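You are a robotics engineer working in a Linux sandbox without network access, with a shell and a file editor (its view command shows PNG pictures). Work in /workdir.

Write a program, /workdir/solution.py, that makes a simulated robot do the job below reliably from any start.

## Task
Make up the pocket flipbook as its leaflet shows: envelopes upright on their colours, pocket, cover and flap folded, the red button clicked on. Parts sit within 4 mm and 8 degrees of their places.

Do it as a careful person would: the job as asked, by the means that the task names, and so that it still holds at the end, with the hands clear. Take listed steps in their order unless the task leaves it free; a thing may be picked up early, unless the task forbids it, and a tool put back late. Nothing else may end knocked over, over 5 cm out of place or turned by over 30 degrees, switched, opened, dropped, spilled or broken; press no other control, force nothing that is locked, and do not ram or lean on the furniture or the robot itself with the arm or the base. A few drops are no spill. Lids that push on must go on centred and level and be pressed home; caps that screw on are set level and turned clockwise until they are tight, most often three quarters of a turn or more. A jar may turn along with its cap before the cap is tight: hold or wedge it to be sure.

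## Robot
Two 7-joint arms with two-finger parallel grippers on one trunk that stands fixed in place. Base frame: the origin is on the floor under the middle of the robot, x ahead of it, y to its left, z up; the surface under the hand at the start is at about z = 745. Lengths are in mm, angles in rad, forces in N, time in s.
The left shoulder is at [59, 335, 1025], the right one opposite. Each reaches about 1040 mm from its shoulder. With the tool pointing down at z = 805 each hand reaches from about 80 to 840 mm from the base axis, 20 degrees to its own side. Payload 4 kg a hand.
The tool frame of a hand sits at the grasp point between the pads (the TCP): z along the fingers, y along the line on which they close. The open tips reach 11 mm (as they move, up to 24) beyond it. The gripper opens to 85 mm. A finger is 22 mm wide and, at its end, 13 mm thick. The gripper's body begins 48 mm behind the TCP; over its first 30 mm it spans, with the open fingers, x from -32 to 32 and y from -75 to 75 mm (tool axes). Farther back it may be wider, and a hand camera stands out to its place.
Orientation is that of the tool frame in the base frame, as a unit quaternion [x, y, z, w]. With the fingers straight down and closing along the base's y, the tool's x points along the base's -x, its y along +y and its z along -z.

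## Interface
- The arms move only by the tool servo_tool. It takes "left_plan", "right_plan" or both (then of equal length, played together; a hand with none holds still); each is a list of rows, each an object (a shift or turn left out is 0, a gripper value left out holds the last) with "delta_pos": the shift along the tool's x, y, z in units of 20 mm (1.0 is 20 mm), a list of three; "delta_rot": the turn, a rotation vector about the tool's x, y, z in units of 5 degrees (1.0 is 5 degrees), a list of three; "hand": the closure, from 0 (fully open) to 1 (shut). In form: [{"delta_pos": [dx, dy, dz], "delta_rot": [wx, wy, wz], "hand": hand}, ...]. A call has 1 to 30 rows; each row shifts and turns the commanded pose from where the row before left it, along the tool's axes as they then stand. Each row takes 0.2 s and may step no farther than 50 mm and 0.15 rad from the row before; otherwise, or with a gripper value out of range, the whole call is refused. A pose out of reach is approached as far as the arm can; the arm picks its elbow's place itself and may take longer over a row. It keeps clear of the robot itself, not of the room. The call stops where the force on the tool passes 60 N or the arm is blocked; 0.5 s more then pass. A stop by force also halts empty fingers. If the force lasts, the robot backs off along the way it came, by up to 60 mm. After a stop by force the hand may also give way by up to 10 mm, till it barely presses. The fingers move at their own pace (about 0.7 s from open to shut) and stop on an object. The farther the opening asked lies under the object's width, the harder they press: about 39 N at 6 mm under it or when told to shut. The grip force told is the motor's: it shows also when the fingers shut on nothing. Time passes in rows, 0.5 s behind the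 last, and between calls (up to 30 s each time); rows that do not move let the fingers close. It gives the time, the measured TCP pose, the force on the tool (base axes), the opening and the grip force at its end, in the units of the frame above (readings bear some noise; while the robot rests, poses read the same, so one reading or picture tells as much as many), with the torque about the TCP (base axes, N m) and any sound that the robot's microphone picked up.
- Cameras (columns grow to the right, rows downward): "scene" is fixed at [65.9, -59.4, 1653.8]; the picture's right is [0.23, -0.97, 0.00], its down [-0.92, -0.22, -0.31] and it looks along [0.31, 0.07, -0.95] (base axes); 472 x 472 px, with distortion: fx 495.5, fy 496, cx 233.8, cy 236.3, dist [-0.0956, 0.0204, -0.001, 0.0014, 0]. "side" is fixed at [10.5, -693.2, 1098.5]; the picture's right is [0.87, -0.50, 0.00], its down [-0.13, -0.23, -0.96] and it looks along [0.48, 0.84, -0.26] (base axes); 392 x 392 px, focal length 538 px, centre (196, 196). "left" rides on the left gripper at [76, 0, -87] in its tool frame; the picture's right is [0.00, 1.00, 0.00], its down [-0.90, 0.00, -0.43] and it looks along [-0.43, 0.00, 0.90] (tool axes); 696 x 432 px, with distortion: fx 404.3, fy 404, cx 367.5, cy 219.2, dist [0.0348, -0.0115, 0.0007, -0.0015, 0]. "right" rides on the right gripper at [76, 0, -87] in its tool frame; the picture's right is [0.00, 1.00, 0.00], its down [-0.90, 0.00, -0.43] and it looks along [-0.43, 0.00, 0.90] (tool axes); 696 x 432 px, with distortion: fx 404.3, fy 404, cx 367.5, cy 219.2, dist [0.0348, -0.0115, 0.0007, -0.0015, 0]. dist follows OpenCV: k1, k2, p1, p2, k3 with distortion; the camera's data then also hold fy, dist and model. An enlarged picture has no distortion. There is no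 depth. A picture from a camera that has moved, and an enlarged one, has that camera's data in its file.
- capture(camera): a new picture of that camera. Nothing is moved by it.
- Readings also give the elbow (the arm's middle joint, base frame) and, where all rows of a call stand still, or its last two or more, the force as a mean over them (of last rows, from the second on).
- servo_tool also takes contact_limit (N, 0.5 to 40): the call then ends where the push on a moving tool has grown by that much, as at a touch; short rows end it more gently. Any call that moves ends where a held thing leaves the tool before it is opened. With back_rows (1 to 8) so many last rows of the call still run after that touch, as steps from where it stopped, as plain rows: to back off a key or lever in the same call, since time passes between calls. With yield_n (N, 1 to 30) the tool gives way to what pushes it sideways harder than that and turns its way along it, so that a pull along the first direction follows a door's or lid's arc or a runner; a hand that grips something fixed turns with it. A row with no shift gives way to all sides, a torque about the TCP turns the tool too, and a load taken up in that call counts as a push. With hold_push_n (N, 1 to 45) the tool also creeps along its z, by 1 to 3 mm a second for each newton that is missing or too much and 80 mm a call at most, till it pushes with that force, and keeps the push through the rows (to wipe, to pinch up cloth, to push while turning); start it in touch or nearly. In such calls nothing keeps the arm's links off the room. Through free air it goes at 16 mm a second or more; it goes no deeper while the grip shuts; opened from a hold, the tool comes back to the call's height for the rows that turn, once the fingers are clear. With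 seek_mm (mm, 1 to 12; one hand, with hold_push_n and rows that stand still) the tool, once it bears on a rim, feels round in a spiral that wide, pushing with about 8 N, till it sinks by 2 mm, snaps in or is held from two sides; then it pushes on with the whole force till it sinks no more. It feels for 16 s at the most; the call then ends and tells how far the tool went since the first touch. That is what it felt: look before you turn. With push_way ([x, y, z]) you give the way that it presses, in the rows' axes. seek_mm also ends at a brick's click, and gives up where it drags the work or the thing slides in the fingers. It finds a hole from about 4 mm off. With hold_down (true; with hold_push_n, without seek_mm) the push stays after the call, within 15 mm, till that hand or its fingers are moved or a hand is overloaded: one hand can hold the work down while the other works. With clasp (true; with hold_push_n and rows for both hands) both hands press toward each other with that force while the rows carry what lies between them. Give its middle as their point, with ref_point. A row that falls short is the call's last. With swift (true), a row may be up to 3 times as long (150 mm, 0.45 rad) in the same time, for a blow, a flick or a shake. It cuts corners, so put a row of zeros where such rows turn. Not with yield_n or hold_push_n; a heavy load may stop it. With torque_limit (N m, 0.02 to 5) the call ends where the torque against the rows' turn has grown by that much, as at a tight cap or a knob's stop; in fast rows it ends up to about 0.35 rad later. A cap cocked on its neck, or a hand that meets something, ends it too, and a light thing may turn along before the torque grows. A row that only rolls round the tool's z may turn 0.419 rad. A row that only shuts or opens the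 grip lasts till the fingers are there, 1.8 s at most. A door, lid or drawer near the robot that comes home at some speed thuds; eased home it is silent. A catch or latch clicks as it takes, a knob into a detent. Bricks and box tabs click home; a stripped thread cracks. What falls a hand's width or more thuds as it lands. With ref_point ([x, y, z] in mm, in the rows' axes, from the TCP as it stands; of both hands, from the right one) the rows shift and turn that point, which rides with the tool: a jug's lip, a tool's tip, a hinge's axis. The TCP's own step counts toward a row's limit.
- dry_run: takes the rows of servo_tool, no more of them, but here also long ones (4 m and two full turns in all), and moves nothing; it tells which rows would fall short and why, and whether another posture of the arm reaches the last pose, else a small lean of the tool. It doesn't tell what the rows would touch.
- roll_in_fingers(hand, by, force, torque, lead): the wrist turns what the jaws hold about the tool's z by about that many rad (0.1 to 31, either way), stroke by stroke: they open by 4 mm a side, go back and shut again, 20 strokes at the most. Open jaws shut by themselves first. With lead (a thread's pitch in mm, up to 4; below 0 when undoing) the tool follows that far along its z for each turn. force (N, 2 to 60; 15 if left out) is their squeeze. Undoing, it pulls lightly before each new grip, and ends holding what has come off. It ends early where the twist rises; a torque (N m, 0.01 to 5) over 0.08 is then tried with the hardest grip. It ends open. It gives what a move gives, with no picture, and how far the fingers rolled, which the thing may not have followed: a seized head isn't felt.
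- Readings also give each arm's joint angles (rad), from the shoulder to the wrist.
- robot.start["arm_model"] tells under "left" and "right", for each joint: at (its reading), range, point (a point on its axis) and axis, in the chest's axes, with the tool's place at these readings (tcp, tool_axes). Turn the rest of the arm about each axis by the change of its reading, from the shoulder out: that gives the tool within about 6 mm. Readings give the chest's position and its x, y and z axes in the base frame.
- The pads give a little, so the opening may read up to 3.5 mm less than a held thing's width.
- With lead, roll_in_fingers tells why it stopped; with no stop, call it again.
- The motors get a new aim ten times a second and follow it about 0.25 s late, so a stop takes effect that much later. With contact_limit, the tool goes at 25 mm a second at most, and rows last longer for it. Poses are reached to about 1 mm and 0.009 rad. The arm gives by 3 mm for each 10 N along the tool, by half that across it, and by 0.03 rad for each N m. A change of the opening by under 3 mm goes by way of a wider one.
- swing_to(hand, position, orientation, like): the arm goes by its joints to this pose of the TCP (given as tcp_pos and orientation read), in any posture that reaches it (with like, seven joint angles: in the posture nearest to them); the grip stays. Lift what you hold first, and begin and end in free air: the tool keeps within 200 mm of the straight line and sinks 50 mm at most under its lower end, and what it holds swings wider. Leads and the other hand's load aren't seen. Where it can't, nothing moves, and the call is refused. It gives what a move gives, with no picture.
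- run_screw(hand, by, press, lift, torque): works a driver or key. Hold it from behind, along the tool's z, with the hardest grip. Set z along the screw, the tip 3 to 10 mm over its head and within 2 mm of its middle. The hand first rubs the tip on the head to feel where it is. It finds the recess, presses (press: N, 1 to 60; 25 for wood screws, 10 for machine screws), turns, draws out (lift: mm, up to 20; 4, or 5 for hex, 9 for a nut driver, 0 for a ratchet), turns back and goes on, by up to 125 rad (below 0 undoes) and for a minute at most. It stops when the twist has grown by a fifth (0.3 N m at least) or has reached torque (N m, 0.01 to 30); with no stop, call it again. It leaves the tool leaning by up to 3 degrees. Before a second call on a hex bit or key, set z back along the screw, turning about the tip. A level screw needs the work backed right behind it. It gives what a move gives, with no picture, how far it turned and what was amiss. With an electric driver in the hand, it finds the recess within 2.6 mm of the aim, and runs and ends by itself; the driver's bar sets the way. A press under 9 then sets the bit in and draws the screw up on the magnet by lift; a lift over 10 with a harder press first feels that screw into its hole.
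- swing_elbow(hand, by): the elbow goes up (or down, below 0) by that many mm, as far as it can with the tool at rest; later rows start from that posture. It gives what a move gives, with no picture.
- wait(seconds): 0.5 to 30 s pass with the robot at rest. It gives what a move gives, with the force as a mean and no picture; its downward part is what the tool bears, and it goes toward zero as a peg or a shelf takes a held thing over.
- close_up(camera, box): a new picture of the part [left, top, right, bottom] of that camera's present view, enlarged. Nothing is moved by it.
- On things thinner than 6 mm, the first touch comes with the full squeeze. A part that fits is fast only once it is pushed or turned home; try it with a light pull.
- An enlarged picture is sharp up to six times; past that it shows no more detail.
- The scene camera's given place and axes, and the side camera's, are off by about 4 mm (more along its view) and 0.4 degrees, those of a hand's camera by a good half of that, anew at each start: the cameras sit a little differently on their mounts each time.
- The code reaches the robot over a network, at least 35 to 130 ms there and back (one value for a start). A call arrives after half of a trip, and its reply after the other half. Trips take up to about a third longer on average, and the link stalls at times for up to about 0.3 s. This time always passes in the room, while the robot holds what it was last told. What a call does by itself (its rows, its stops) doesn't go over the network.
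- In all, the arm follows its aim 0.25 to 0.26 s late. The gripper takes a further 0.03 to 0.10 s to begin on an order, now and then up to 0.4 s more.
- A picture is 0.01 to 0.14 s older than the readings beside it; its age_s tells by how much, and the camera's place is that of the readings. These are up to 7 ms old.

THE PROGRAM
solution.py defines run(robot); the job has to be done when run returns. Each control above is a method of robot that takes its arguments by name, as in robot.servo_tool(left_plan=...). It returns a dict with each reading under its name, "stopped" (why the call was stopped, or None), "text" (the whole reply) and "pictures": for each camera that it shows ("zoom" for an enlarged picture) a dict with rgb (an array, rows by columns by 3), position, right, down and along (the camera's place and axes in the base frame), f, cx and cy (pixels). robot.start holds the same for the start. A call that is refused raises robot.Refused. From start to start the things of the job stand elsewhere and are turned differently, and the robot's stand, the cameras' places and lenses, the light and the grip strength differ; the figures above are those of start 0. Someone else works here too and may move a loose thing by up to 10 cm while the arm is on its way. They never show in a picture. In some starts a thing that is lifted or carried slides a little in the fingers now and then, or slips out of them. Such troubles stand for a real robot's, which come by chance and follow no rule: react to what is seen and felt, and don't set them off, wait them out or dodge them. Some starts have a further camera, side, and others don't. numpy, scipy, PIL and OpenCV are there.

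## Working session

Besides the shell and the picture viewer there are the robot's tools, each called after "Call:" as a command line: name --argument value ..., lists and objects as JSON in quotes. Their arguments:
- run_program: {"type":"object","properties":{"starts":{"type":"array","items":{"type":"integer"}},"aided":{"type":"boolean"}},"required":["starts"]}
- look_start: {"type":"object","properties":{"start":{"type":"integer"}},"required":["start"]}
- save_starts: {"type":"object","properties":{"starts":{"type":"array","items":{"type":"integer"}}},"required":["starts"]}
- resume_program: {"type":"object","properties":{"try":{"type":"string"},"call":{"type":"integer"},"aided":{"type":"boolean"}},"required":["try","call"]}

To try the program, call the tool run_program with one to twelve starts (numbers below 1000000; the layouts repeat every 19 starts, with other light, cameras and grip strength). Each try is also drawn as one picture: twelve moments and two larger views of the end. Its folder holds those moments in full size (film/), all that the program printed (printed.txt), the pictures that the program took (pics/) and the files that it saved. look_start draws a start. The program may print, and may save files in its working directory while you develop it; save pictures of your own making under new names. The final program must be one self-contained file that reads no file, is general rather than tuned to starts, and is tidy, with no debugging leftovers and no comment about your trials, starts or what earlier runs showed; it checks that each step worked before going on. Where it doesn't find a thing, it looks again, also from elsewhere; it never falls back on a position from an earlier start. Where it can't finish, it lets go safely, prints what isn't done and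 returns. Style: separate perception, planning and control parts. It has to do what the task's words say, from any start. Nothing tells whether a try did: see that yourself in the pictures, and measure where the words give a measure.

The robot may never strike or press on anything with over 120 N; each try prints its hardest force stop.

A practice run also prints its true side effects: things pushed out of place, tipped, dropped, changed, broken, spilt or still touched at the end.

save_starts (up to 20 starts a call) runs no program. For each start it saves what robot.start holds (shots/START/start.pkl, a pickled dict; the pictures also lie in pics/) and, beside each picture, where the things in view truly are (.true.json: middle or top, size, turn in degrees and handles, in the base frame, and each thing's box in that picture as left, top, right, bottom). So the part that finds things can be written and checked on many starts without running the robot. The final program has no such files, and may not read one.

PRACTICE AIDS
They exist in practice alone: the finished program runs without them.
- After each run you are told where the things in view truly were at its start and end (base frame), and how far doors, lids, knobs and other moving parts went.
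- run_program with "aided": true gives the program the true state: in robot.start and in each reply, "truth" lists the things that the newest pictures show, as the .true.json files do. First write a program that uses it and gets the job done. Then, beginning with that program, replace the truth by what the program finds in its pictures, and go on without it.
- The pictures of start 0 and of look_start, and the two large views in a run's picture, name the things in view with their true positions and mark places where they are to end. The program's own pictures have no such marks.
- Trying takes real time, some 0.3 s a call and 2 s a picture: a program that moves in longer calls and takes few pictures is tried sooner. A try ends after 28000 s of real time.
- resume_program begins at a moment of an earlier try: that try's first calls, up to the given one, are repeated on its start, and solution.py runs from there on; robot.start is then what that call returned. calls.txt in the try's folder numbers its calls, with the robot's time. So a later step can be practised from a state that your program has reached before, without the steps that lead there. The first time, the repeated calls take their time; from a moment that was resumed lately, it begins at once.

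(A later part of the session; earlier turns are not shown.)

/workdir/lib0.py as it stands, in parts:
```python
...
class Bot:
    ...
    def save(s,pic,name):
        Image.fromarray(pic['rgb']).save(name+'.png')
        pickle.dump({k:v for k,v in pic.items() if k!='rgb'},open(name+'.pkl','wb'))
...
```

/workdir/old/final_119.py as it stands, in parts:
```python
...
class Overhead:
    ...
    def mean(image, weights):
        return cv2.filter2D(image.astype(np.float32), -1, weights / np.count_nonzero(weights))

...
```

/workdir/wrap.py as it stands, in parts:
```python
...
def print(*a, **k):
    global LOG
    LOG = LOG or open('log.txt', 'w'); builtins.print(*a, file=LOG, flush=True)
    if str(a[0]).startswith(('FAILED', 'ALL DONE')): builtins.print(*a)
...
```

Call:
run_program --starts '[283,284,285,286,287,288,289,290,291,292,293,294]'

```text
start 283: the program ran to its end; ended at 562 s after 295 calls; force stops 0; side effects: none; picture: runs/120_start283/film.png
truly, at the start (base frame, mm): scored flipbook middle [437.0, -16.0, 755.0], turned -104.0 degrees; hook-backed envelope middle [440.0, 177.0, 759.0], turned -70.0 degrees; hook-backed envelope middle [452.0, -202.0, 759.0], turned -75.0 degrees; hook-backed envelope middle [535.0, -180.0, 759.0], turned -75.0 degrees; hook-backed envelope middle [360.0, 147.0, 759.0], turned -70.0 degrees; closure button middle [317.0, -11.0, 751.0], turned 150.0 degrees; envelope rest middle [493.0, -191.0, 751.0], turned 15.0 degrees; scored flipbook closure flap middle [420.0, -84.0, 752.0], turned to 22.0 degrees (shut 90.0, open 0.0); envelope rest middle [400.0, 162.0, 751.0], turned 20.0 degrees; snowy roof middle [472.0, 298.0, 775.0], turned -90.0 degrees; scored flipbook wing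 middle [425.0, -63.0, 746.0], turned to -0.0 degrees (shut 90.0, open 0.0); scored flipbook cover middle [459.0, 75.0, 751.0], turned to 6.9 degrees (shut 90.0, open 0.0); battery tea light middle [370.0, 305.0, 763.0], turned -90.0 degrees; scored flipbook spine middle [448.0, 31.0, 746.0], turned to -0.0 degrees (shut 90.0, open 0.0); window wall middle [569.0, 330.0, 780.0], turned -90.0 degrees; scored flipbook gusset middle [376.0, -1.0, 746.0], turned to -0.0 degrees (shut 90.0, open 0.0)
truly, at the end (base frame, mm): scored flipbook middle [435.0, -20.0, 755.0], turned -104.0 degrees; hook-backed envelope middle [466.0, -25.0, 753.0], turned 76.0 degrees; hook-backed envelope middle [407.0, -10.0, 753.0], turned 76.0 degrees; hook-backed envelope middle [466.0, -28.0, 748.0], turned -104.0 degrees; hook-backed envelope middle [407.0, -12.0, 748.0], turned -104.0 degrees; closure button middle [431.0, -39.0, 764.0], turned -103.0 degrees; village base middle [400.0, 530.0, 754.0], turned -90.0 degrees; battery tea light middle [370.0, 305.0, 763.0], turned -90.0 degrees; snowy roof middle [472.0, 298.0, 775.0], turned -90.0 degrees; door wall middle [569.0, 498.0, 796.0], turned -90.0 degrees; short fir half middle [569.0, 414.0, 785.0], turned -90.0 degrees; window wall middle [569.0, 330.0, 780.0], turned -90.0 degrees; window wall middle [569.0, 582.0, 790.0], turned -90.0 degrees; gable wall middle [631.0, 394.0, 806.0], turned -90.0 degrees; window wall middle [631.0, 478.0, 790.0], turned -90.0 degrees; envelope rest middle [400.0, 162.0, 751.0], turned 20.0 degrees
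truly, parts that move: scored flipbook closure flap turns from 90 (shut) to 0 (open) degrees: 22 at the start, -0.1 to 89.6 on the way, 86.4 at the end; scored flipbook wing turns from 90 (shut) to 0 (open) degrees: -0 at the start, -1.9 to 105.7 on the way, 92.6 at the end; scored flipbook cover turns from 90 (shut) to 0 (open) degrees: 6.9 at the start, 2.9 to 97.4 on the way, 96.2 at the end; scored flipbook spine turns from 90 (shut) to 0 (open) degrees: -0 at the start, -3.2 to 99.9 on the way, 83.4 at the end; scored flipbook gusset turns from 90 (shut) to 0 (open) degrees: -0 at the start, -0 to 101.4 on the way, 97.8 at the end; scored flipbook pocket turns from 90 (shut) to 0 (open) degrees: 20 at the start, -3.5 to 96.3 on the way, 80.9 at the end
The flipbook is made up.

start 284: the program ran to its end; ended at 552 s after 301 calls; force stops 0; side effects: none; picture: runs/120_start284/film.png
truly, at the start (base frame, mm): scored flipbook middle [354.0, -19.0, 755.0], turned -94.0 degrees; hook-backed envelope middle [424.0, 174.0, 759.0], turned -109.0 degrees; hook-backed envelope middle [359.0, -179.0, 759.0], turned -101.0 degrees; hook-backed envelope middle [444.0, -196.0, 759.0], turned -101.0 degrees; hook-backed envelope middle [342.0, 201.0, 759.0], turned -109.0 degrees; closure button middle [248.0, -142.0, 751.0], turned -127.0 degrees; pocket flipbook leaflet middle [639.0, -14.0, 878.0], turned -90.0 degrees; envelope rest middle [402.0, -188.0, 751.0], turned -11.0 degrees; envelope rest middle [383.0, 188.0, 751.0], turned -19.0 degrees; scored flipbook closure flap middle [349.0, -89.0, 752.0], turned to 22.0 degrees (shut 90.0, open 0.0); snowy roof middle [372.0, 298.0, 775.0], turned -90.0 degrees; scored flipbook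 cover middle [359.0, 74.0, 751.0], turned to 6.9 degrees (shut 90.0, open 0.0); tall fir half middle [531.0, 310.0, 797.0], turned -90.0 degrees; window wall middle [469.0, 330.0, 780.0], turned -90.0 degrees; scored flipbook wing middle [351.0, -67.0, 746.0], turned to -0.0 degrees (shut 90.0, open 0.0); scored flipbook spine middle [357.0, 29.0, 746.0], turned to -0.0 degrees (shut 90.0, open 0.0)
truly, at the end (base frame, mm): scored flipbook middle [354.0, -21.0, 755.0], turned -94.0 degrees; hook-backed envelope middle [387.0, -20.0, 753.0], turned 86.0 degrees; hook-backed envelope middle [325.0, -17.0, 753.0], turned 86.0 degrees; hook-backed envelope middle [385.0, -23.0, 748.0], turned -94.0 degrees; hook-backed envelope middle [324.0, -17.0, 748.0], turned -94.0 degrees; closure button middle [353.0, -39.0, 764.0], turned -130.0 degrees; short fir half middle [469.0, 414.0, 785.0], turned -90.0 degrees; door wall middle [469.0, 498.0, 796.0], turned -90.0 degrees; snowy roof middle [372.0, 298.0, 775.0], turned -90.0 degrees; village base middle [300.0, 530.0, 754.0], turned -90.0 degrees; window wall middle [469.0, 330.0, 780.0], turned -90.0 degrees; gable wall middle [531.0, 394.0, 806.0], turned -90.0 degrees; battery tea light middle [270.0, 305.0, 763.0], turned -90.0 degrees; window wall middle [469.0, 582.0, 790.0], turned -90.0 degrees; window wall middle [531.0, 478.0, 790.0], turned -90.0 degrees; tall fir half middle [531.0, 310.0, 797.0], turned -90.0 degrees
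truly, parts that move: scored flipbook closure flap turns from 90 (shut) to 0 (open) degrees: 22 at the start, -0.2 to 90.6 on the way, 88.6 at the end; scored flipbook cover turns from 90 (shut) to 0 (open) degrees: 6.9 at the start, 2.9 to 98 on the way, 96.4 at the end; scored flipbook wing turns from 90 (shut) to 0 (open) degrees: -0 at the start, -1.7 to 104 on the way, 90.4 at the end; scored flipbook spine turns from 90 (shut) to 0 (open) degrees: -0 at the start, -3.2 to 99.9 on the way, 83.2 at the end; scored flipbook gusset turns from 90 (shut) to 0 (open) degrees: -0 at the start, -0 to 97 on the way, 86.6 at the end; scored flipbook pocket turns from 90 (shut) to 0 (open) degrees: 20 at the start, 6.3 to 99.7 on the way, 92.1 at the end
The flipbook is made up.

start 285: the program ran to its end; ended at 542 s after 278 calls; force stops 0; side effects: none; picture: runs/120_start285/film.png
truly, at the start (base frame, mm): scored flipbook middle [326.0, 0.0, 755.0], turned -69.0 degrees; hook-backed envelope middle [450.0, 196.0, 759.0], turned -83.0 degrees; hook-backed envelope middle [347.0, -198.0, 759.0], turned -85.0 degrees; hook-backed envelope middle [432.0, -190.0, 759.0], turned -85.0 degrees; hook-backed envelope middle [365.0, 186.0, 759.0], turned -83.0 degrees; closure button middle [485.0, 4.0, 751.0], turned -83.0 degrees; envelope rest middle [390.0, -194.0, 751.0], turned 5.0 degrees; tall fir half middle [531.0, 310.0, 797.0], turned -90.0 degrees; window wall middle [469.0, 330.0, 780.0], turned -90.0 degrees; gable wall middle [531.0, 394.0, 806.0], turned -90.0 degrees; snowy roof middle [372.0, 298.0, 775.0], turned -90.0 degrees; scored flipbook closure flap middle [351.0, -66.0, 752.0], turned to 22.0 degrees (shut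 90.0, open 0.0); envelope rest middle [407.0, 191.0, 751.0], turned 7.0 degrees; pocket flipbook leaflet middle [636.0, 41.0, 878.0], turned -89.0 degrees; short fir half middle [469.0, 414.0, 785.0], turned -90.0 degrees; scored flipbook wing middle [344.0, -45.0, 746.0], turned to -0.0 degrees (shut 90.0, open 0.0)
truly, at the end (base frame, mm): scored flipbook middle [340.0, -14.0, 755.0], turned -82.0 degrees; hook-backed envelope middle [372.0, -7.0, 753.0], turned 98.0 degrees; hook-backed envelope middle [309.0, -16.0, 753.0], turned 98.0 degrees; hook-backed envelope middle [372.0, -8.0, 748.0], turned -82.0 degrees; hook-backed envelope middle [310.0, -17.0, 748.0], turned -82.0 degrees; closure button middle [343.0, -32.0, 764.0], turned -30.0 degrees; door wall middle [469.0, 498.0, 796.0], turned -90.0 degrees; short fir half middle [469.0, 414.0, 785.0], turned -90.0 degrees; snowy roof middle [372.0, 298.0, 775.0], turned -90.0 degrees; village base middle [300.0, 530.0, 754.0], turned -90.0 degrees; window wall middle [469.0, 330.0, 780.0], turned -90.0 degrees; battery tea light middle [270.0, 305.0, 763.0], turned -90.0 degrees; gable wall middle [531.0, 394.0, 806.0], turned -90.0 degrees; window wall middle [469.0, 582.0, 790.0], turned -90.0 degrees; window wall middle [531.0, 478.0, 790.0], turned -90.0 degrees; tall fir half middle [531.0, 310.0, 797.0], turned -90.0 degrees
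truly, parts that move: scored flipbook closure flap turns from 90 (shut) to 0 (open) degrees: 22 at the start, -0.2 to 97.8 on the way, 95.8 at the end; scored flipbook wing turns from 90 (shut) to 0 (open) degrees: -0 at the start, -1.8 to 103.4 on the way, 83.2 at the end; scored flipbook spine turns from 90 (shut) to 0 (open) degrees: -0 at the start, -3.2 to 99.9 on the way, 86.4 at the end; scored flipbook cover turns from 90 (shut) to 0 (open) degrees: 6.9 at the start, 2.8 to 99 on the way, 93.3 at the end; scored flipbook gusset turns from 90 (shut) to 0 (open) degrees: -0 at the start, -0 to 95.7 on the way, 86.4 at the end; scored flipbook pocket turns from 90 (shut) to 0 (open) degrees: 20 at the start, 8 to 100.9 on the way, 92.4 at the end
The flipbook is made up.

start 286: the program ran to its end; ended at 662 s after 318 calls; force stops 0; side effects: none; picture: runs/120_start286/film.png
truly, at the start (base frame, mm): scored flipbook middle [380.0, -39.0, 755.0], turned -78.0 degrees; hook-backed envelope middle [354.0, 173.0, 759.0], turned -82.0 degrees; hook-backed envelope middle [367.0, -174.0, 759.0], turned -81.0 degrees; hook-backed envelope middle [452.0, -160.0, 759.0], turned -81.0 degrees; hook-backed envelope middle [269.0, 162.0, 759.0], turned -82.0 degrees; closure button middle [488.0, -29.0, 751.0], turned -103.0 degrees; tall fir half middle [531.0, 310.0, 797.0], turned -90.0 degrees; window wall middle [469.0, 330.0, 780.0], turned -90.0 degrees; gable wall middle [531.0, 394.0, 806.0], turned -90.0 degrees; snowy roof middle [372.0, 298.0, 775.0], turned -90.0 degrees; envelope rest middle [409.0, -167.0, 751.0], turned 9.0 degrees; short fir half middle [469.0, 414.0, 785.0], turned -90.0 degrees; pocket flipbook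 leaflet middle [643.0, 15.0, 878.0], turned -89.0 degrees; scored flipbook closure flap middle [395.0, -108.0, 752.0], turned to 22.0 degrees (shut 90.0, open 0.0); envelope rest middle [312.0, 168.0, 751.0], turned 8.0 degrees; scored flipbook wing middle [390.0, -87.0, 746.0], turned to -0.0 degrees (shut 90.0, open 0.0)
truly, at the end (base frame, mm): scored flipbook middle [378.0, -24.0, 755.0], turned -88.0 degrees; hook-backed envelope middle [410.0, -23.0, 753.0], turned 92.0 degrees; hook-backed envelope middle [348.0, -26.0, 753.0], turned 93.0 degrees; hook-backed envelope middle [410.0, -23.0, 748.0], turned -88.0 degrees; hook-backed envelope middle [350.0, -26.0, 748.0], turned -87.0 degrees; closure button middle [378.0, -43.0, 764.0], turned -152.0 degrees; short fir half middle [469.0, 414.0, 785.0], turned -90.0 degrees; door wall middle [469.0, 498.0, 796.0], turned -90.0 degrees; snowy roof middle [372.0, 298.0, 775.0], turned -90.0 degrees; village base middle [300.0, 530.0, 754.0], turned -90.0 degrees; window wall middle [469.0, 330.0, 780.0], turned -90.0 degrees; battery tea light middle [270.0, 305.0, 763.0], turned -90.0 degrees; gable wall middle [531.0, 394.0, 806.0], turned -90.0 degrees; window wall middle [469.0, 582.0, 790.0], turned -90.0 degrees; window wall middle [531.0, 478.0, 790.0], turned -90.0 degrees; tall fir half middle [531.0, 310.0, 797.0], turned -90.0 degrees
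truly, parts that move: scored flipbook closure flap turns from 90 (shut) to 0 (open) degrees: 22 at the start, -0.2 to 93 on the way, 90.8 at the end; scored flipbook wing turns from 90 (shut) to 0 (open) degrees: -0 at the start, -1.8 to 105.5 on the way, 88.2 at the end; scored flipbook spine turns from 90 (shut) to 0 (open) degrees: -0 at the start, -3.2 to 99.9 on the way, 89.8 at the end; scored flipbook cover turns from 90 (shut) to 0 (open) degrees: 6.9 at the start, 2.9 to 96.7 on the way, 89.8 at the end; scored flipbook gusset turns from 90 (shut) to 0 (open) degrees: -0 at the start, -0 to 100.3 on the way, 95.5 at the end; scored flipbook pocket turns from 90 (shut) to 0 (open) degrees: 20 at the start, 4.5 to 101 on the way, 83.3 at the end
The flipbook is made up.

start 287: the program ran to its end; ended at 582 s after 298 calls; force stops 0; side effects: none; picture: runs/120_start287/film.png
truly, at the start (base frame, mm): scored flipbook middle [360.0, -34.0, 755.0], turned -102.0 degrees; hook-backed envelope middle [371.0, 179.0, 759.0], turned -90.0 degrees; hook-backed envelope middle [322.0, -186.0, 759.0], turned -90.0 degrees; hook-backed envelope middle [408.0, -186.0, 759.0], turned -90.0 degrees; hook-backed envelope middle [285.0, 180.0, 759.0], turned -90.0 degrees; closure button middle [268.0, -116.0, 751.0], turned 43.0 degrees; pocket flipbook leaflet middle [570.0, -16.0, 878.0], turned -95.0 degrees; tall fir half middle [531.0, 310.0, 797.0], turned -90.0 degrees; window wall middle [469.0, 330.0, 780.0], turned -90.0 degrees; snowy roof middle [372.0, 298.0, 775.0], turned -90.0 degrees; gable wall middle [531.0, 394.0, 806.0], turned -90.0 degrees; scored flipbook cover middle [379.0, 58.0, 751.0], turned to 6.9 degrees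 (shut 90.0, open 0.0); envelope rest middle [328.0, 179.0, 751.0], turned 0.0 degrees; envelope rest middle [365.0, -186.0, 751.0], turned 0.0 degrees; scored flipbook spine middle [370.0, 13.0, 746.0], turned to -0.0 degrees (shut 90.0, open 0.0); short fir half middle [469.0, 414.0, 785.0], turned -90.0 degrees
truly, at the end (base frame, mm): scored flipbook middle [362.0, -41.0, 755.0], turned -96.0 degrees; hook-backed envelope middle [393.0, -41.0, 753.0], turned 84.0 degrees; hook-backed envelope middle [332.0, -34.0, 753.0], turned 85.0 degrees; hook-backed envelope middle [394.0, -43.0, 748.0], turned -96.0 degrees; hook-backed envelope middle [332.0, -37.0, 748.0], turned -96.0 degrees; closure button middle [360.0, -60.0, 764.0], turned 172.0 degrees; short fir half middle [469.0, 414.0, 785.0], turned -90.0 degrees; door wall middle [469.0, 498.0, 796.0], turned -90.0 degrees; snowy roof middle [372.0, 298.0, 775.0], turned -90.0 degrees; village base middle [300.0, 530.0, 754.0], turned -90.0 degrees; window wall middle [469.0, 330.0, 780.0], turned -90.0 degrees; battery tea light middle [270.0, 305.0, 763.0], turned -90.0 degrees; gable wall middle [531.0, 394.0, 806.0], turned -90.0 degrees; window wall middle [469.0, 582.0, 790.0], turned -90.0 degrees; window wall middle [531.0, 478.0, 790.0], turned -90.0 degrees; tall fir half middle [531.0, 310.0, 797.0], turned -90.0 degrees
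truly, parts that move: scored flipbook cover turns from 90 (shut) to 0 (open) degrees: 6.9 at the start, 2.8 to 99.8 on the way, 97.8 at the end; scored flipbook spine turns from 90 (shut) to 0 (open) degrees: -0 at the start, -3.2 to 99.9 on the way, 81.8 at the end; scored flipbook gusset turns from 90 (shut) to 0 (open) degrees: -0 at the start, -0 to 92.9 on the way, 84.4 at the end; scored flipbook pocket turns from 90 (shut) to 0 (open) degrees: 20 at the start, 9.5 to 97.9 on the way, 94.3 at the end; scored flipbook wing turns from 90 (shut) to 0 (open) degrees: -0 at the start, -1.7 to 105.3 on the way, 89.1 at the end; scored flipbook closure flap turns from 90 (shut) to 0 (open) degrees: 22 at the start, -0.2 to 92.5 on the way, 90 at the end
The flipbook is made up.

start 288: the program ran to its end; ended at 610 s after 293 calls; force stops 0; side effects: none; picture: runs/120_start288/film.png
truly, at the start (base frame, mm): scored flipbook middle [452.0, -33.0, 755.0], turned -86.0 degrees; hook-backed envelope middle [480.0, 137.0, 759.0], turned -80.0 degrees; hook-backed envelope middle [407.0, -232.0, 759.0], turned -90.0 degrees; hook-backed envelope middle [493.0, -233.0, 759.0], turned -90.0 degrees; hook-backed envelope middle [395.0, 122.0, 759.0], turned -80.0 degrees; closure button middle [461.0, -135.0, 751.0], turned -157.0 degrees; snowy roof middle [472.0, 248.0, 775.0], turned -90.0 degrees; window wall middle [569.0, 280.0, 780.0], turned -90.0 degrees; tall fir half middle [631.0, 260.0, 797.0], turned -90.0 degrees; envelope rest middle [438.0, 130.0, 751.0], turned 10.0 degrees; scored flipbook cover middle [446.0, 60.0, 751.0], turned to 6.9 degrees (shut 90.0, open 0.0); gable wall middle [631.0, 344.0, 806.0], turned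 -90.0 degrees; short fir half middle [569.0, 364.0, 785.0], turned -90.0 degrees; battery tea light middle [370.0, 255.0, 763.0], turned -90.0 degrees; scored flipbook spine middle [449.0, 14.0, 746.0], turned to -0.0 degrees (shut 90.0, open 0.0); envelope rest middle [450.0, -233.0, 751.0], turned 0.0 degrees
truly, at the end (base frame, mm): scored flipbook middle [457.0, -71.0, 755.0], turned -87.0 degrees; hook-backed envelope middle [488.0, -67.0, 753.0], turned 94.0 degrees; hook-backed envelope middle [427.0, -71.0, 753.0], turned 94.0 degrees; hook-backed envelope middle [489.0, -69.0, 748.0], turned -87.0 degrees; hook-backed envelope middle [426.0, -72.0, 748.0], turned -87.0 degrees; closure button middle [458.0, -90.0, 764.0], turned -34.0 degrees; village base middle [400.0, 480.0, 754.0], turned -90.0 degrees; battery tea light middle [370.0, 255.0, 763.0], turned -90.0 degrees; door wall middle [569.0, 448.0, 796.0], turned -90.0 degrees; snowy roof middle [472.0, 248.0, 775.0], turned -90.0 degrees; short fir half middle [569.0, 364.0, 785.0], turned -90.0 degrees; window wall middle [569.0, 532.0, 790.0], turned -90.0 degrees; envelope rest middle [450.0, -233.0, 751.0], turned 0.0 degrees; window wall middle [569.0, 280.0, 780.0], turned -90.0 degrees; window wall middle [631.0, 428.0, 790.0], turned -90.0 degrees; gable wall middle [631.0, 344.0, 806.0], turned -90.0 degrees
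truly, parts that move: scored flipbook cover turns from 90 (shut) to 0 (open) degrees: 6.9 at the start, 2.8 to 96.9 on the way, 91.6 at the end; scored flipbook spine turns from 90 (shut) to 0 (open) degrees: -0 at the start, -3.1 to 99.9 on the way, 88.1 at the end; scored flipbook closure flap turns from 90 (shut) to 0 (open) degrees: 22 at the start, -0.1 to 98.9 on the way, 96.8 at the end; scored flipbook wing turns from 90 (shut) to 0 (open) degrees: -0 at the start, -5 to 108.5 on the way, 82.1 at the end; scored flipbook gusset turns from 90 (shut) to 0 (open) degrees: -0 at the start, -0 to 92.7 on the way, 86.3 at the end; scored flipbook pocket turns from 90 (shut) to 0 (open) degrees: 20 at the start, 10 to 97.8 on the way, 92.5 at the end
The flipbook is made up.

start 289: the program ran to its end; ended at 643 s after 346 calls; force stops 0; side effects: none; picture: runs/120_start289/film.png
truly, at the start (base frame, mm): scored flipbook middle [521.0, -45.0, 755.0], turned -111.0 degrees; hook-backed envelope middle [748.0, 43.0, 759.0], turned -132.0 degrees; hook-backed envelope middle [397.0, -134.0, 759.0], turned -134.0 degrees; hook-backed envelope middle [459.0, -194.0, 759.0], turned -134.0 degrees; hook-backed envelope middle [684.0, 101.0, 759.0], turned -132.0 degrees; closure button middle [407.0, -9.0, 751.0], turned 132.0 degrees; scored flipbook cover middle [554.0, 42.0, 751.0], turned to 6.9 degrees (shut 90.0, open 0.0); scored flipbook spine middle [538.0, -1.0, 746.0], turned to -0.0 degrees (shut 90.0, open 0.0); battery tea light middle [689.0, 237.0, 763.0], turned -135.0 degrees; envelope rest middle [428.0, -164.0, 751.0], turned -44.0 degrees; scored flipbook closure flap middle [496.0, -111.0, 752.0], turned to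 22.0 degrees (shut 90.0, open 0.0); scored flipbook gusset middle [462.0, -23.0, 746.0], turned to -0.0 degrees (shut 90.0, open 0.0); scored flipbook pocket middle [443.0, -28.0, 751.0], turned to 20.0 degrees (shut 90.0, open 0.0); snowy roof middle [757.0, 160.0, 775.0], turned -135.0 degrees; scored flipbook wing middle [504.0, -91.0, 746.0], turned to -0.0 degrees (shut 90.0, open 0.0); envelope rest middle [716.0, 72.0, 751.0], turned -42.0 degrees
truly, at the end (base frame, mm): scored flipbook middle [522.0, -49.0, 755.0], turned -111.0 degrees; hook-backed envelope middle [552.0, -58.0, 753.0], turned 69.0 degrees; hook-backed envelope middle [494.0, -37.0, 753.0], turned 70.0 degrees; hook-backed envelope middle [552.0, -59.0, 748.0], turned -111.0 degrees; hook-backed envelope middle [493.0, -37.0, 748.0], turned -111.0 degrees; closure button middle [515.0, -67.0, 764.0], turned 96.0 degrees; envelope rest middle [428.0, -164.0, 751.0], turned -44.0 degrees
truly, parts that move: scored flipbook cover turns from 90 (shut) to 0 (open) degrees: 6.9 at the start, 2.8 to 98.4 on the way, 93.2 at the end; scored flipbook spine turns from 90 (shut) to 0 (open) degrees: -0 at the start, -3.2 to 99.9 on the way, 86.4 at the end; scored flipbook closure flap turns from 90 (shut) to 0 (open) degrees: 22 at the start, -0.1 to 91.4 on the way, 90 at the end; scored flipbook gusset turns from 90 (shut) to 0 (open) degrees: -0 at the start, -0 to 91.4 on the way, 82.5 at the end; scored flipbook pocket turns from 90 (shut) to 0 (open) degrees: 20 at the start, 12.2 to 98.9 on the way, 96.2 at the end; scored flipbook wing turns from 90 (shut) to 0 (open) degrees: -0 at the start, -1.9 to 106.8 on the way, 89.1 at the end
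The flipbook is made up.

start 290: the program ran to its end; ended at 620 s after 325 calls; force stops 0; side effects: none; picture: runs/120_start290/film.png
truly, at the start (base frame, mm): scored flipbook middle [381.0, -38.0, 755.0], turned -96.0 degrees; hook-backed envelope middle [412.0, 212.0, 759.0], turned -87.0 degrees; hook-backed envelope middle [297.0, -158.0, 759.0], turned -106.0 degrees; hook-backed envelope middle [379.0, -182.0, 759.0], turned -106.0 degrees; hook-backed envelope middle [326.0, 207.0, 759.0], turned -87.0 degrees; closure button middle [276.0, 118.0, 751.0], turned 149.0 degrees; snowy roof middle [372.0, 298.0, 775.0], turned -90.0 degrees; window wall middle [469.0, 330.0, 780.0], turned -90.0 degrees; envelope rest middle [369.0, 210.0, 751.0], turned 3.0 degrees; tall fir half middle [531.0, 310.0, 797.0], turned -90.0 degrees; scored flipbook cover middle [391.0, 55.0, 751.0], turned to 6.9 degrees (shut 90.0, open 0.0); pocket flipbook leaflet middle [608.0, 22.0, 878.0], turned -77.0 degrees; gable wall middle [531.0, 394.0, 806.0], turned -90.0 degrees; envelope rest middle [338.0, -170.0, 751.0], turned -16.0 degrees; scored flipbook closure flap middle [374.0, -108.0, 752.0], turned to 22.0 degrees (shut 90.0, open 0.0); battery tea light middle [270.0, 305.0, 763.0], turned -90.0 degrees
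truly, at the end (base frame, mm): scored flipbook middle [381.0, -31.0, 755.0], turned -96.0 degrees; hook-backed envelope middle [413.0, -32.0, 753.0], turned 84.0 degrees; hook-backed envelope middle [351.0, -25.0, 753.0], turned 83.0 degrees; hook-backed envelope middle [412.0, -34.0, 748.0], turned -96.0 degrees; hook-backed envelope middle [351.0, -26.0, 748.0], turned -97.0 degrees; closure button middle [379.0, -49.0, 764.0], turned 83.0 degrees; short fir half middle [469.0, 414.0, 785.0], turned -90.0 degrees; door wall middle [469.0, 498.0, 796.0], turned -90.0 degrees; snowy roof middle [372.0, 298.0, 775.0], turned -90.0 degrees; village base middle [300.0, 530.0, 754.0], turned -90.0 degrees; window wall middle [469.0, 330.0, 780.0], turned -90.0 degrees; battery tea light middle [270.0, 305.0, 763.0], turned -90.0 degrees; gable wall middle [531.0, 394.0, 806.0], turned -90.0 degrees; window wall middle [469.0, 582.0, 790.0], turned -90.0 degrees; window wall middle [531.0, 478.0, 790.0], turned -90.0 degrees; tall fir half middle [531.0, 310.0, 797.0], turned -90.0 degrees
truly, parts that move: scored flipbook cover turns from 90 (shut) to 0 (open) degrees: 6.9 at the start, 2.7 to 96.3 on the way, 94.2 at the end; scored flipbook closure flap turns from 90 (shut) to 0 (open) degrees: 22 at the start, -0.1 to 89.1 on the way, 86.3 at the end; scored flipbook spine turns from 90 (shut) to 0 (open) degrees: -0 at the start, -3.2 to 99.9 on the way, 85.5 at the end; scored flipbook gusset turns from 90 (shut) to 0 (open) degrees: -0 at the start, -0 to 93 on the way, 81.3 at the end; scored flipbook pocket turns from 90 (shut) to 0 (open) degrees: 20 at the start, 10.1 to 99.1 on the way, 97.4 at the end; scored flipbook wing turns from 90 (shut) to 0 (open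) degrees: -0 at the start, -2 to 105.3 on the way, 92.7 at the end
The flipbook is made up.

start 291: the program ran to its end; ended at 575 s after 306 calls; force stops 0; side effects: none; picture: runs/120_start291/film.png
truly, at the start (base frame, mm): scored flipbook middle [456.0, 78.0, 755.0], turned -67.0 degrees; hook-backed envelope middle [435.0, 290.0, 759.0], turned -93.0 degrees; hook-backed envelope middle [393.0, -70.0, 759.0], turned -85.0 degrees; hook-backed envelope middle [478.0, -63.0, 759.0], turned -85.0 degrees; hook-backed envelope middle [349.0, 294.0, 759.0], turned -93.0 degrees; closure button middle [369.0, -135.0, 751.0], turned 19.0 degrees; scored flipbook pocket middle [388.0, 37.0, 751.0], turned to 20.0 degrees (shut 90.0, open 0.0); envelope rest middle [435.0, -66.0, 751.0], turned 5.0 degrees; scored flipbook gusset middle [399.0, 54.0, 746.0], turned to -0.0 degrees (shut 90.0, open 0.0); scored flipbook closure flap middle [483.0, 13.0, 752.0], turned to 22.0 degrees (shut 90.0, open 0.0); scored flipbook wing middle [475.0, 33.0, 746.0], turned to -0.0 degrees (shut 90.0, open 0.0); snowy roof middle [422.0, 398.0, 775.0], turned -90.0 degrees; envelope rest middle [392.0, 292.0, 751.0], turned -3.0 degrees; window wall middle [519.0, 430.0, 780.0], turned -90.0 degrees; tall fir half middle [581.0, 410.0, 797.0], turned -90.0 degrees; scored flipbook spine middle [438.0, 122.0, 746.0], turned to -0.0 degrees (shut 90.0, open 0.0)
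truly, at the end (base frame, mm): scored flipbook middle [454.0, 80.0, 755.0], turned -67.0 degrees; hook-backed envelope middle [481.0, 94.0, 753.0], turned 113.0 degrees; hook-backed envelope middle [425.0, 71.0, 753.0], turned 113.0 degrees; hook-backed envelope middle [481.0, 92.0, 748.0], turned -67.0 degrees; hook-backed envelope middle [426.0, 68.0, 748.0], turned -67.0 degrees; closure button middle [461.0, 63.0, 764.0], turned 12.0 degrees; snowy roof middle [422.0, 398.0, 775.0], turned -90.0 degrees; battery tea light middle [320.0, 405.0, 763.0], turned -90.0 degrees; window wall middle [519.0, 430.0, 780.0], turned -90.0 degrees; envelope rest middle [392.0, 292.0, 751.0], turned -3.0 degrees; short fir half middle [519.0, 514.0, 785.0], turned -90.0 degrees; village base middle [350.0, 630.0, 754.0], turned -90.0 degrees; gable wall middle [581.0, 494.0, 806.0], turned -90.0 degrees; door wall middle [519.0, 598.0, 796.0], turned -90.0 degrees; tall fir half middle [581.0, 410.0, 797.0], turned -90.0 degrees; window wall middle [581.0, 578.0, 790.0], turned -90.0 degrees
truly, parts that move: scored flipbook pocket turns from 90 (shut) to 0 (open) degrees: 20 at the start, 10.7 to 99.5 on the way, 82 at the end; scored flipbook gusset turns from 90 (shut) to 0 (open) degrees: -0 at the start, -0 to 104.2 on the way, 96.7 at the end; scored flipbook closure flap turns from 90 (shut) to 0 (open) degrees: 22 at the start, -0.2 to 95.5 on the way, 93 at the end; scored flipbook wing turns from 90 (shut) to 0 (open) degrees: -0 at the start, -2.1 to 105.5 on the way, 86 at the end; scored flipbook spine turns from 90 (shut) to 0 (open) degrees: -0 at the start, -3.2 to 99.9 on the way, 90.5 at the end; scored flipbook cover turns from 90 (shut) to 0 (open) degrees: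 6.9 at the start, 2.8 to 100.2 on the way, 89.2 at the end
The flipbook is made up.

start 292: the program ran to its end; ended at 522 s after 300 calls; force stops 0; side effects: none; picture: runs/120_start292/film.png
truly, at the start (base frame, mm): scored flipbook middle [372.0, 70.0, 755.0], turned -110.0 degrees; hook-backed envelope middle [348.0, 257.0, 759.0], turned -77.0 degrees; hook-backed envelope middle [298.0, -104.0, 759.0], turned -111.0 degrees; hook-backed envelope middle [378.0, -136.0, 759.0], turned -111.0 degrees; hook-backed envelope middle [265.0, 237.0, 759.0], turned -77.0 degrees; closure button middle [504.0, -165.0, 751.0], turned -15.0 degrees; window wall middle [469.0, 380.0, 780.0], turned -90.0 degrees; tall fir half middle [531.0, 360.0, 797.0], turned -90.0 degrees; snowy roof middle [372.0, 348.0, 775.0], turned -90.0 degrees; gable wall middle [531.0, 444.0, 806.0], turned -90.0 degrees; scored flipbook closure flap middle [348.0, 4.0, 752.0], turned to 22.0 degrees (shut 90.0, open 0.0); envelope rest middle [338.0, -120.0, 751.0], turned -21.0 degrees; scored flipbook wing middle [355.0, 25.0, 746.0], turned to -0.0 degrees (shut 90.0, open 0.0); short fir half middle [469.0, 464.0, 785.0], turned -90.0 degrees; scored flipbook cover middle [404.0, 158.0, 751.0], turned to 6.9 degrees (shut 90.0, open 0.0); envelope rest middle [307.0, 247.0, 751.0], turned 13.0 degrees
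truly, at the end (base frame, mm): scored flipbook middle [371.0, 66.0, 755.0], turned -110.0 degrees; hook-backed envelope middle [402.0, 59.0, 753.0], turned 69.0 degrees; hook-backed envelope middle [343.0, 80.0, 753.0], turned 70.0 degrees; hook-backed envelope middle [401.0, 55.0, 748.0], turned -110.0 degrees; hook-backed envelope middle [343.0, 77.0, 748.0], turned -111.0 degrees; closure button middle [365.0, 49.0, 764.0], turned 7.0 degrees; snowy roof middle [372.0, 348.0, 775.0], turned -90.0 degrees; short fir half middle [469.0, 464.0, 785.0], turned -90.0 degrees; window wall middle [469.0, 380.0, 780.0], turned -90.0 degrees; battery tea light middle [270.0, 355.0, 763.0], turned -90.0 degrees; gable wall middle [531.0, 444.0, 806.0], turned -90.0 degrees; village base middle [300.0, 580.0, 754.0], turned -90.0 degrees; tall fir half middle [531.0, 360.0, 797.0], turned -90.0 degrees; envelope rest middle [307.0, 247.0, 751.0], turned 13.0 degrees; window wall middle [469.0, 632.0, 790.0], turned -90.0 degrees; card holder middle [500.0, 580.0, 752.0], turned -90.0 degrees
truly, parts that move: scored flipbook closure flap turns from 90 (shut) to 0 (open) degrees: 22 at the start, -0.2 to 90.2 on the way, 87 at the end; scored flipbook wing turns from 90 (shut) to 0 (open) degrees: -0 at the start, -1.7 to 106.4 on the way, 92 at the end; scored flipbook cover turns from 90 (shut) to 0 (open) degrees: 6.9 at the start, 2.9 to 102 on the way, 92.9 at the end; scored flipbook spine turns from 90 (shut) to 0 (open) degrees: -0 at the start, -3.2 to 99.9 on the way, 86.8 at the end; scored flipbook gusset turns from 90 (shut) to 0 (open) degrees: -0 at the start, -0 to 95 on the way, 88.2 at the end; scored flipbook pocket turns from 90 (shut) to 0 (open) degrees: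 20 at the start, 7.9 to 98.3 on the way, 90.6 at the end
The flipbook is made up.

start 293: the program ran to its end; ended at 727 s after 355 calls; force stops 0; side effects: none; picture: runs/120_start293/film.png
truly, at the start (base frame, mm): scored flipbook middle [342.0, -61.0, 755.0], turned -105.0 degrees; hook-backed envelope middle [364.0, 118.0, 759.0], turned -103.0 degrees; hook-backed envelope middle [304.0, -246.0, 759.0], turned -89.0 degrees; hook-backed envelope middle [390.0, -245.0, 759.0], turned -89.0 degrees; hook-backed envelope middle [280.0, 137.0, 759.0], turned -103.0 degrees; closure button middle [303.0, -178.0, 751.0], turned -86.0 degrees; tall fir half middle [531.0, 260.0, 797.0], turned -90.0 degrees; window wall middle [469.0, 280.0, 780.0], turned -90.0 degrees; pocket flipbook leaflet middle [636.0, -38.0, 878.0], turned -86.0 degrees; gable wall middle [531.0, 344.0, 806.0], turned -90.0 degrees; snowy roof middle [372.0, 248.0, 775.0], turned -90.0 degrees; scored flipbook cover middle [366.0, 29.0, 751.0], turned to 6.9 degrees (shut 90.0, open 0.0); short fir half middle [469.0, 364.0, 785.0], turned -90.0 degrees; envelope rest middle [322.0, 128.0, 751.0], turned -13.0 degrees; envelope rest middle [347.0, -246.0, 751.0], turned 1.0 degrees; scored flipbook spine middle [354.0, -15.0, 746.0], turned to -0.0 degrees (shut 90.0, open 0.0)
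truly, at the end (base frame, mm): scored flipbook middle [377.0, -58.0, 755.0], turned -98.0 degrees; hook-backed envelope middle [408.0, -60.0, 753.0], turned 82.0 degrees; hook-backed envelope middle [346.0, -50.0, 753.0], turned 82.0 degrees; hook-backed envelope middle [408.0, -61.0, 748.0], turned -98.0 degrees; hook-backed envelope middle [347.0, -53.0, 748.0], turned -98.0 degrees; closure button middle [374.0, -76.0, 764.0], turned -48.0 degrees; door wall middle [469.0, 448.0, 796.0], turned -90.0 degrees; village base middle [300.0, 480.0, 754.0], turned -90.0 degrees; short fir half middle [469.0, 364.0, 785.0], turned -90.0 degrees; window wall middle [469.0, 532.0, 790.0], turned -90.0 degrees; window wall middle [531.0, 428.0, 790.0], turned -90.0 degrees; gable wall middle [531.0, 344.0, 806.0], turned -90.0 degrees; snowy roof middle [372.0, 248.0, 775.0], turned -90.0 degrees; window wall middle [469.0, 280.0, 780.0], turned -90.0 degrees; gable wall middle [531.0, 512.0, 796.0], turned -90.0 degrees; card holder middle [500.0, 480.0, 752.0], turned -90.0 degrees
truly, parts that move: scored flipbook cover turns from 90 (shut) to 0 (open) degrees: 6.9 at the start, 2.8 to 100 on the way, 97.1 at the end; scored flipbook spine turns from 90 (shut) to 0 (open) degrees: -0 at the start, -3.2 to 99.9 on the way, 82.5 at the end; scored flipbook gusset turns from 90 (shut) to 0 (open) degrees: -0 at the start, -0 to 97.2 on the way, 90.4 at the end; scored flipbook wing turns from 90 (shut) to 0 (open) degrees: -0 at the start, -1.9 to 104.6 on the way, 89.9 at the end; scored flipbook pocket turns from 90 (shut) to 0 (open) degrees: 20 at the start, 4.3 to 99.9 on the way, 88.4 at the end; scored flipbook closure flap turns from 90 (shut) to 0 (open) degrees: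 22 at the start, -0.2 to 91.7 on the way, 89.1 at the end
The flipbook is made up.

start 294: the program ran to its end; ended at 560 s after 284 calls; force stops 0; side effects: none; picture: runs/120_start294/film.png
truly, at the start (base frame, mm): scored flipbook middle [387.0, 105.0, 755.0], turned -99.0 degrees; hook-backed envelope middle [419.0, 290.0, 759.0], turned -99.0 degrees; hook-backed envelope middle [325.0, -104.0, 759.0], turned -74.0 degrees; hook-backed envelope middle [408.0, -80.0, 759.0], turned -74.0 degrees; hook-backed envelope middle [334.0, 304.0, 759.0], turned -99.0 degrees; closure button middle [489.0, 64.0, 751.0], turned -100.0 degrees; tall fir half middle [581.0, 410.0, 797.0], turned -90.0 degrees; window wall middle [519.0, 430.0, 780.0], turned -90.0 degrees; gable wall middle [581.0, 494.0, 806.0], turned -90.0 degrees; snowy roof middle [422.0, 398.0, 775.0], turned -90.0 degrees; envelope rest middle [366.0, -92.0, 751.0], turned 16.0 degrees; short fir half middle [519.0, 514.0, 785.0], turned -90.0 degrees; scored flipbook closure flap middle [376.0, 35.0, 752.0], turned to 22.0 degrees (shut 90.0, open 0.0); pocket flipbook leaflet middle [666.0, 77.0, 878.0], turned -85.0 degrees; scored flipbook wing middle [379.0, 57.0, 746.0], turned to -0.0 degrees (shut 90.0, open 0.0); envelope rest middle [376.0, 297.0, 751.0], turned -9.0 degrees
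truly, at the end (base frame, mm): scored flipbook middle [385.0, 91.0, 755.0], turned -99.0 degrees; hook-backed envelope middle [418.0, 89.0, 753.0], turned 81.0 degrees; hook-backed envelope middle [355.0, 95.0, 753.0], turned 81.0 degrees; hook-backed envelope middle [416.0, 86.0, 748.0], turned -99.0 degrees; hook-backed envelope middle [353.0, 97.0, 748.0], turned -99.0 degrees; closure button middle [382.0, 72.0, 764.0], turned -123.0 degrees; snowy roof middle [422.0, 398.0, 775.0], turned -90.0 degrees; battery tea light middle [320.0, 405.0, 763.0], turned -90.0 degrees; window wall middle [519.0, 430.0, 780.0], turned -90.0 degrees; envelope rest middle [376.0, 297.0, 751.0], turned -9.0 degrees; short fir half middle [519.0, 514.0, 785.0], turned -90.0 degrees; village base middle [350.0, 630.0, 754.0], turned -90.0 degrees; gable wall middle [581.0, 494.0, 806.0], turned -90.0 degrees; door wall middle [519.0, 598.0, 796.0], turned -90.0 degrees; tall fir half middle [581.0, 410.0, 797.0], turned -90.0 degrees; window wall middle [581.0, 578.0, 790.0], turned -90.0 degrees
truly, parts that move: scored flipbook closure flap turns from 90 (shut) to 0 (open) degrees: 22 at the start, -0.1 to 91.3 on the way, 89.1 at the end; scored flipbook wing turns from 90 (shut) to 0 (open) degrees: -0 at the start, -2 to 105.8 on the way, 90 at the end; scored flipbook cover turns from 90 (shut) to 0 (open) degrees: 6.9 at the start, -3.8 to 95.1 on the way, 91.5 at the end; scored flipbook spine turns from 90 (shut) to 0 (open) degrees: -0 at the start, -3.2 to 105.1 on the way, 88.2 at the end; scored flipbook gusset turns from 90 (shut) to 0 (open) degrees: -0 at the start, -0 to 93.2 on the way, 88.5 at the end; scored flipbook pocket turns from 90 (shut) to 0 (open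) degrees: 20 at the start, 6 to 97.9 on the way, 90.2 at the end
The flipbook is made up.
```

```bash
cd /workdir && cat > /tmp/m120.py <<'E'
import numpy as np
# book, envelopes (red, green, blue, cream), button, hinges (gusset, pocket, spine, cover, wing, flap)
D={283:((435,-20,-104),[(466,-25,76),(407,-10,76),(466,-28,-104),(407,-12,-104)],(431,-39),(97.8,80.9,83.4,96.2,92.6,86.4)),
284:((354,-21,-94),[(387,-20,86),(325,-17,86),(385,-23,-94),(324,-17,-94)],(353,-39),(86.6,92.1,83.2,96.4,90.4,88.6)),
285:((340,-14,-82),[(372,-7,98),(309,-16,98),(372,-8,-82),(310,-17,-82)],(343,-32),(86.4,92.4,86.4,93.3,83.2,95.8)),
286:((378,-24,-88),[(410,-23,92),(348,-26,93),(410,-23,-88),(350,-26,-87)],(378,-43),(95.5,83.3,89.8,89.8,88.2,90.8)),
287:((362,-41,-96),[(393,-41,84),(332,-34,85),(394,-43,-96),(332,-37,-96)],(360,-60),(84.4,94.3,81.8,97.8,89.1,90)),
288:((457,-71,-87),[(488,-67,94),(427,-71,94),(489,-69,-87),(426,-72,-87)],(458,-90),(86.3,92.5,88.1,91.6,82.1,96.8)),
289:((522,-49,-111),[(552,-58,69),(494,-37,70),(552,-59,-111),(493,-37,-111)],(515,-67),(82.5,96.2,86.4,93.2,89.1,90)),
290:((381,-31,-96),[(413,-32,84),(351,-25,83),(412,-34,-96),(351,-26,-97)],(379,-49),(81.3,97.4,85.5,94.2,92.7,86.3)),
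291:((454,80,-67),[(481,94,113),(425,71,113),(481,92,-67),(426,68,-67)],(461,63),(96.7,82,90.5,89.2,86,93)),
292:((371,66,-110),[(402,59,69),(343,80,70),(401,55,-110),(343,77,-111)],(365,49),(88.2,90.6,86.8,92.9,92,87)),
293:((377,-58,-98),[(408,-60,82),(346,-50,82),(408,-61,-98),(347,-53,-98)],(374,-76),(90.4,88.4,82.5,97.1,89.9,89.1)),
294:((385,91,-99),[(418,89,81),(355,95,81),(416,86,-99),(353,97,-99)],(382,72),(88.5,90.2,88.2,91.5,90,89.1))}
for k,(b,E,bt,h) in D.items():
    a=np.radians(b[2]); R=np.array([[np.cos(a),np.sin(a)],[-np.sin(a),np.cos(a)]])
    L=np.array([R@(np.array(e[:2])-b[:2]) for e in E])
    uc=-43-8.7*np.cos(np.radians(h[2]))+41.5
    W=np.array([[uc,31],[uc,-31],[0,31],[0,-31]])
    h=np.array(h)
    print(k,np.round(np.linalg.norm(L-W,axis=1),1),[int((e[2]-b[2]+90)%180-90) for e in E],np.round(R@(np.array(bt)-b[:2]),1),'panels',np.round(h[::2]+h[1::2]-180,1),'worst hinge',np.round(abs(h-90).max(),1), np.round((L-W).mean(0),1))
E
python /tmp/m120.py
python - <<'E'
from PIL import Image
import glob
ims=[]
for s in range(283,295):
    im=Image.open(f'/workdir/runs/120_start{s}/film.png').convert('RGB')
    ims.append(im.crop((120,600,520,1000)))
W=Image.new('RGB',(1600,1200))
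for i,im in enumerate(ims): W.paste(im,(400*(i%4),400*(i//4)))
W.save('/tmp/ends120.png')
E
```

```text
283 [0.3 1.5 1.  2.1] [0, 0, 0, 0] [19.4  0.7] panels [-1.3 -0.4 -1. ] worst hinge 9.1 [-0.3  1.2]
284 [2.  1.9 0.2 2.1] [0, 0, 0, 0] [18.   0.3] panels [-1.3 -0.4 -1. ] worst hinge 6.8 [-0.6  1.1]
285 [1.7 0.3 2.1 1.5] [0, 0, 0, 0] [18.2  0.5] panels [-1.2 -0.3 -1. ] worst hinge 6.8 [-0.9  1. ]
286 [1.9 2.7 1.  3.1] [0, 1, 0, 1] [19.  -0.7] panels [-1.2 -0.4 -1. ] worst hinge 6.7 [1.3 1.5]
287 [0.5 1.2 1.7 1.1] [0, 1, 0, 0] [19.1 -0. ] panels [-1.3 -0.4 -0.9] worst hinge 8.2 [-0.9  0.5]
288 [0.6 1.1 1.1 0.6] [1, 1, 0, 0] [19.  0.] panels [-1.2 -0.3 -1.1] worst hinge 7.9 [-0.3  0.6]
289 [0.4 1.  1.5 0.9] [0, 1, 0, 0] [19.3 -0.1] panels [-1.3 -0.4 -0.9] worst hinge 7.5 [-0.4  0.3]
290 [0.9 0.8 0.3 1.9] [0, -1, 0, -1] [18.1 -0.1] panels [-1.3 -0.3 -1. ] worst hinge 8.7 [-0.7  0.6]
291 [1.1 1.8 1.5 0.5] [0, 0, 0, 0] [18.4 -0.2] panels [-1.3 -0.3 -1. ] worst hinge 8.0 [-0.7 -0.2]
292 [2.1 1.6 1.  1.2] [-1, 0, 0, -1] [18.   0.2] panels [-1.2 -0.3 -1. ] worst hinge 3.2 [-1.1  0.6]
293 [0.3 1.3 1.3 1. ] [0, 0, 0, 0] [18.2 -0.5] panels [-1.2 -0.4 -1. ] worst hinge 7.5 [-0.7 -0. ]
294 [2.4 2.6 0.4 1.8] [0, 0, 0, 0] [19.2  0. ] panels [-1.3 -0.3 -0.9] worst hinge 1.8 [0.1 0.4]
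```

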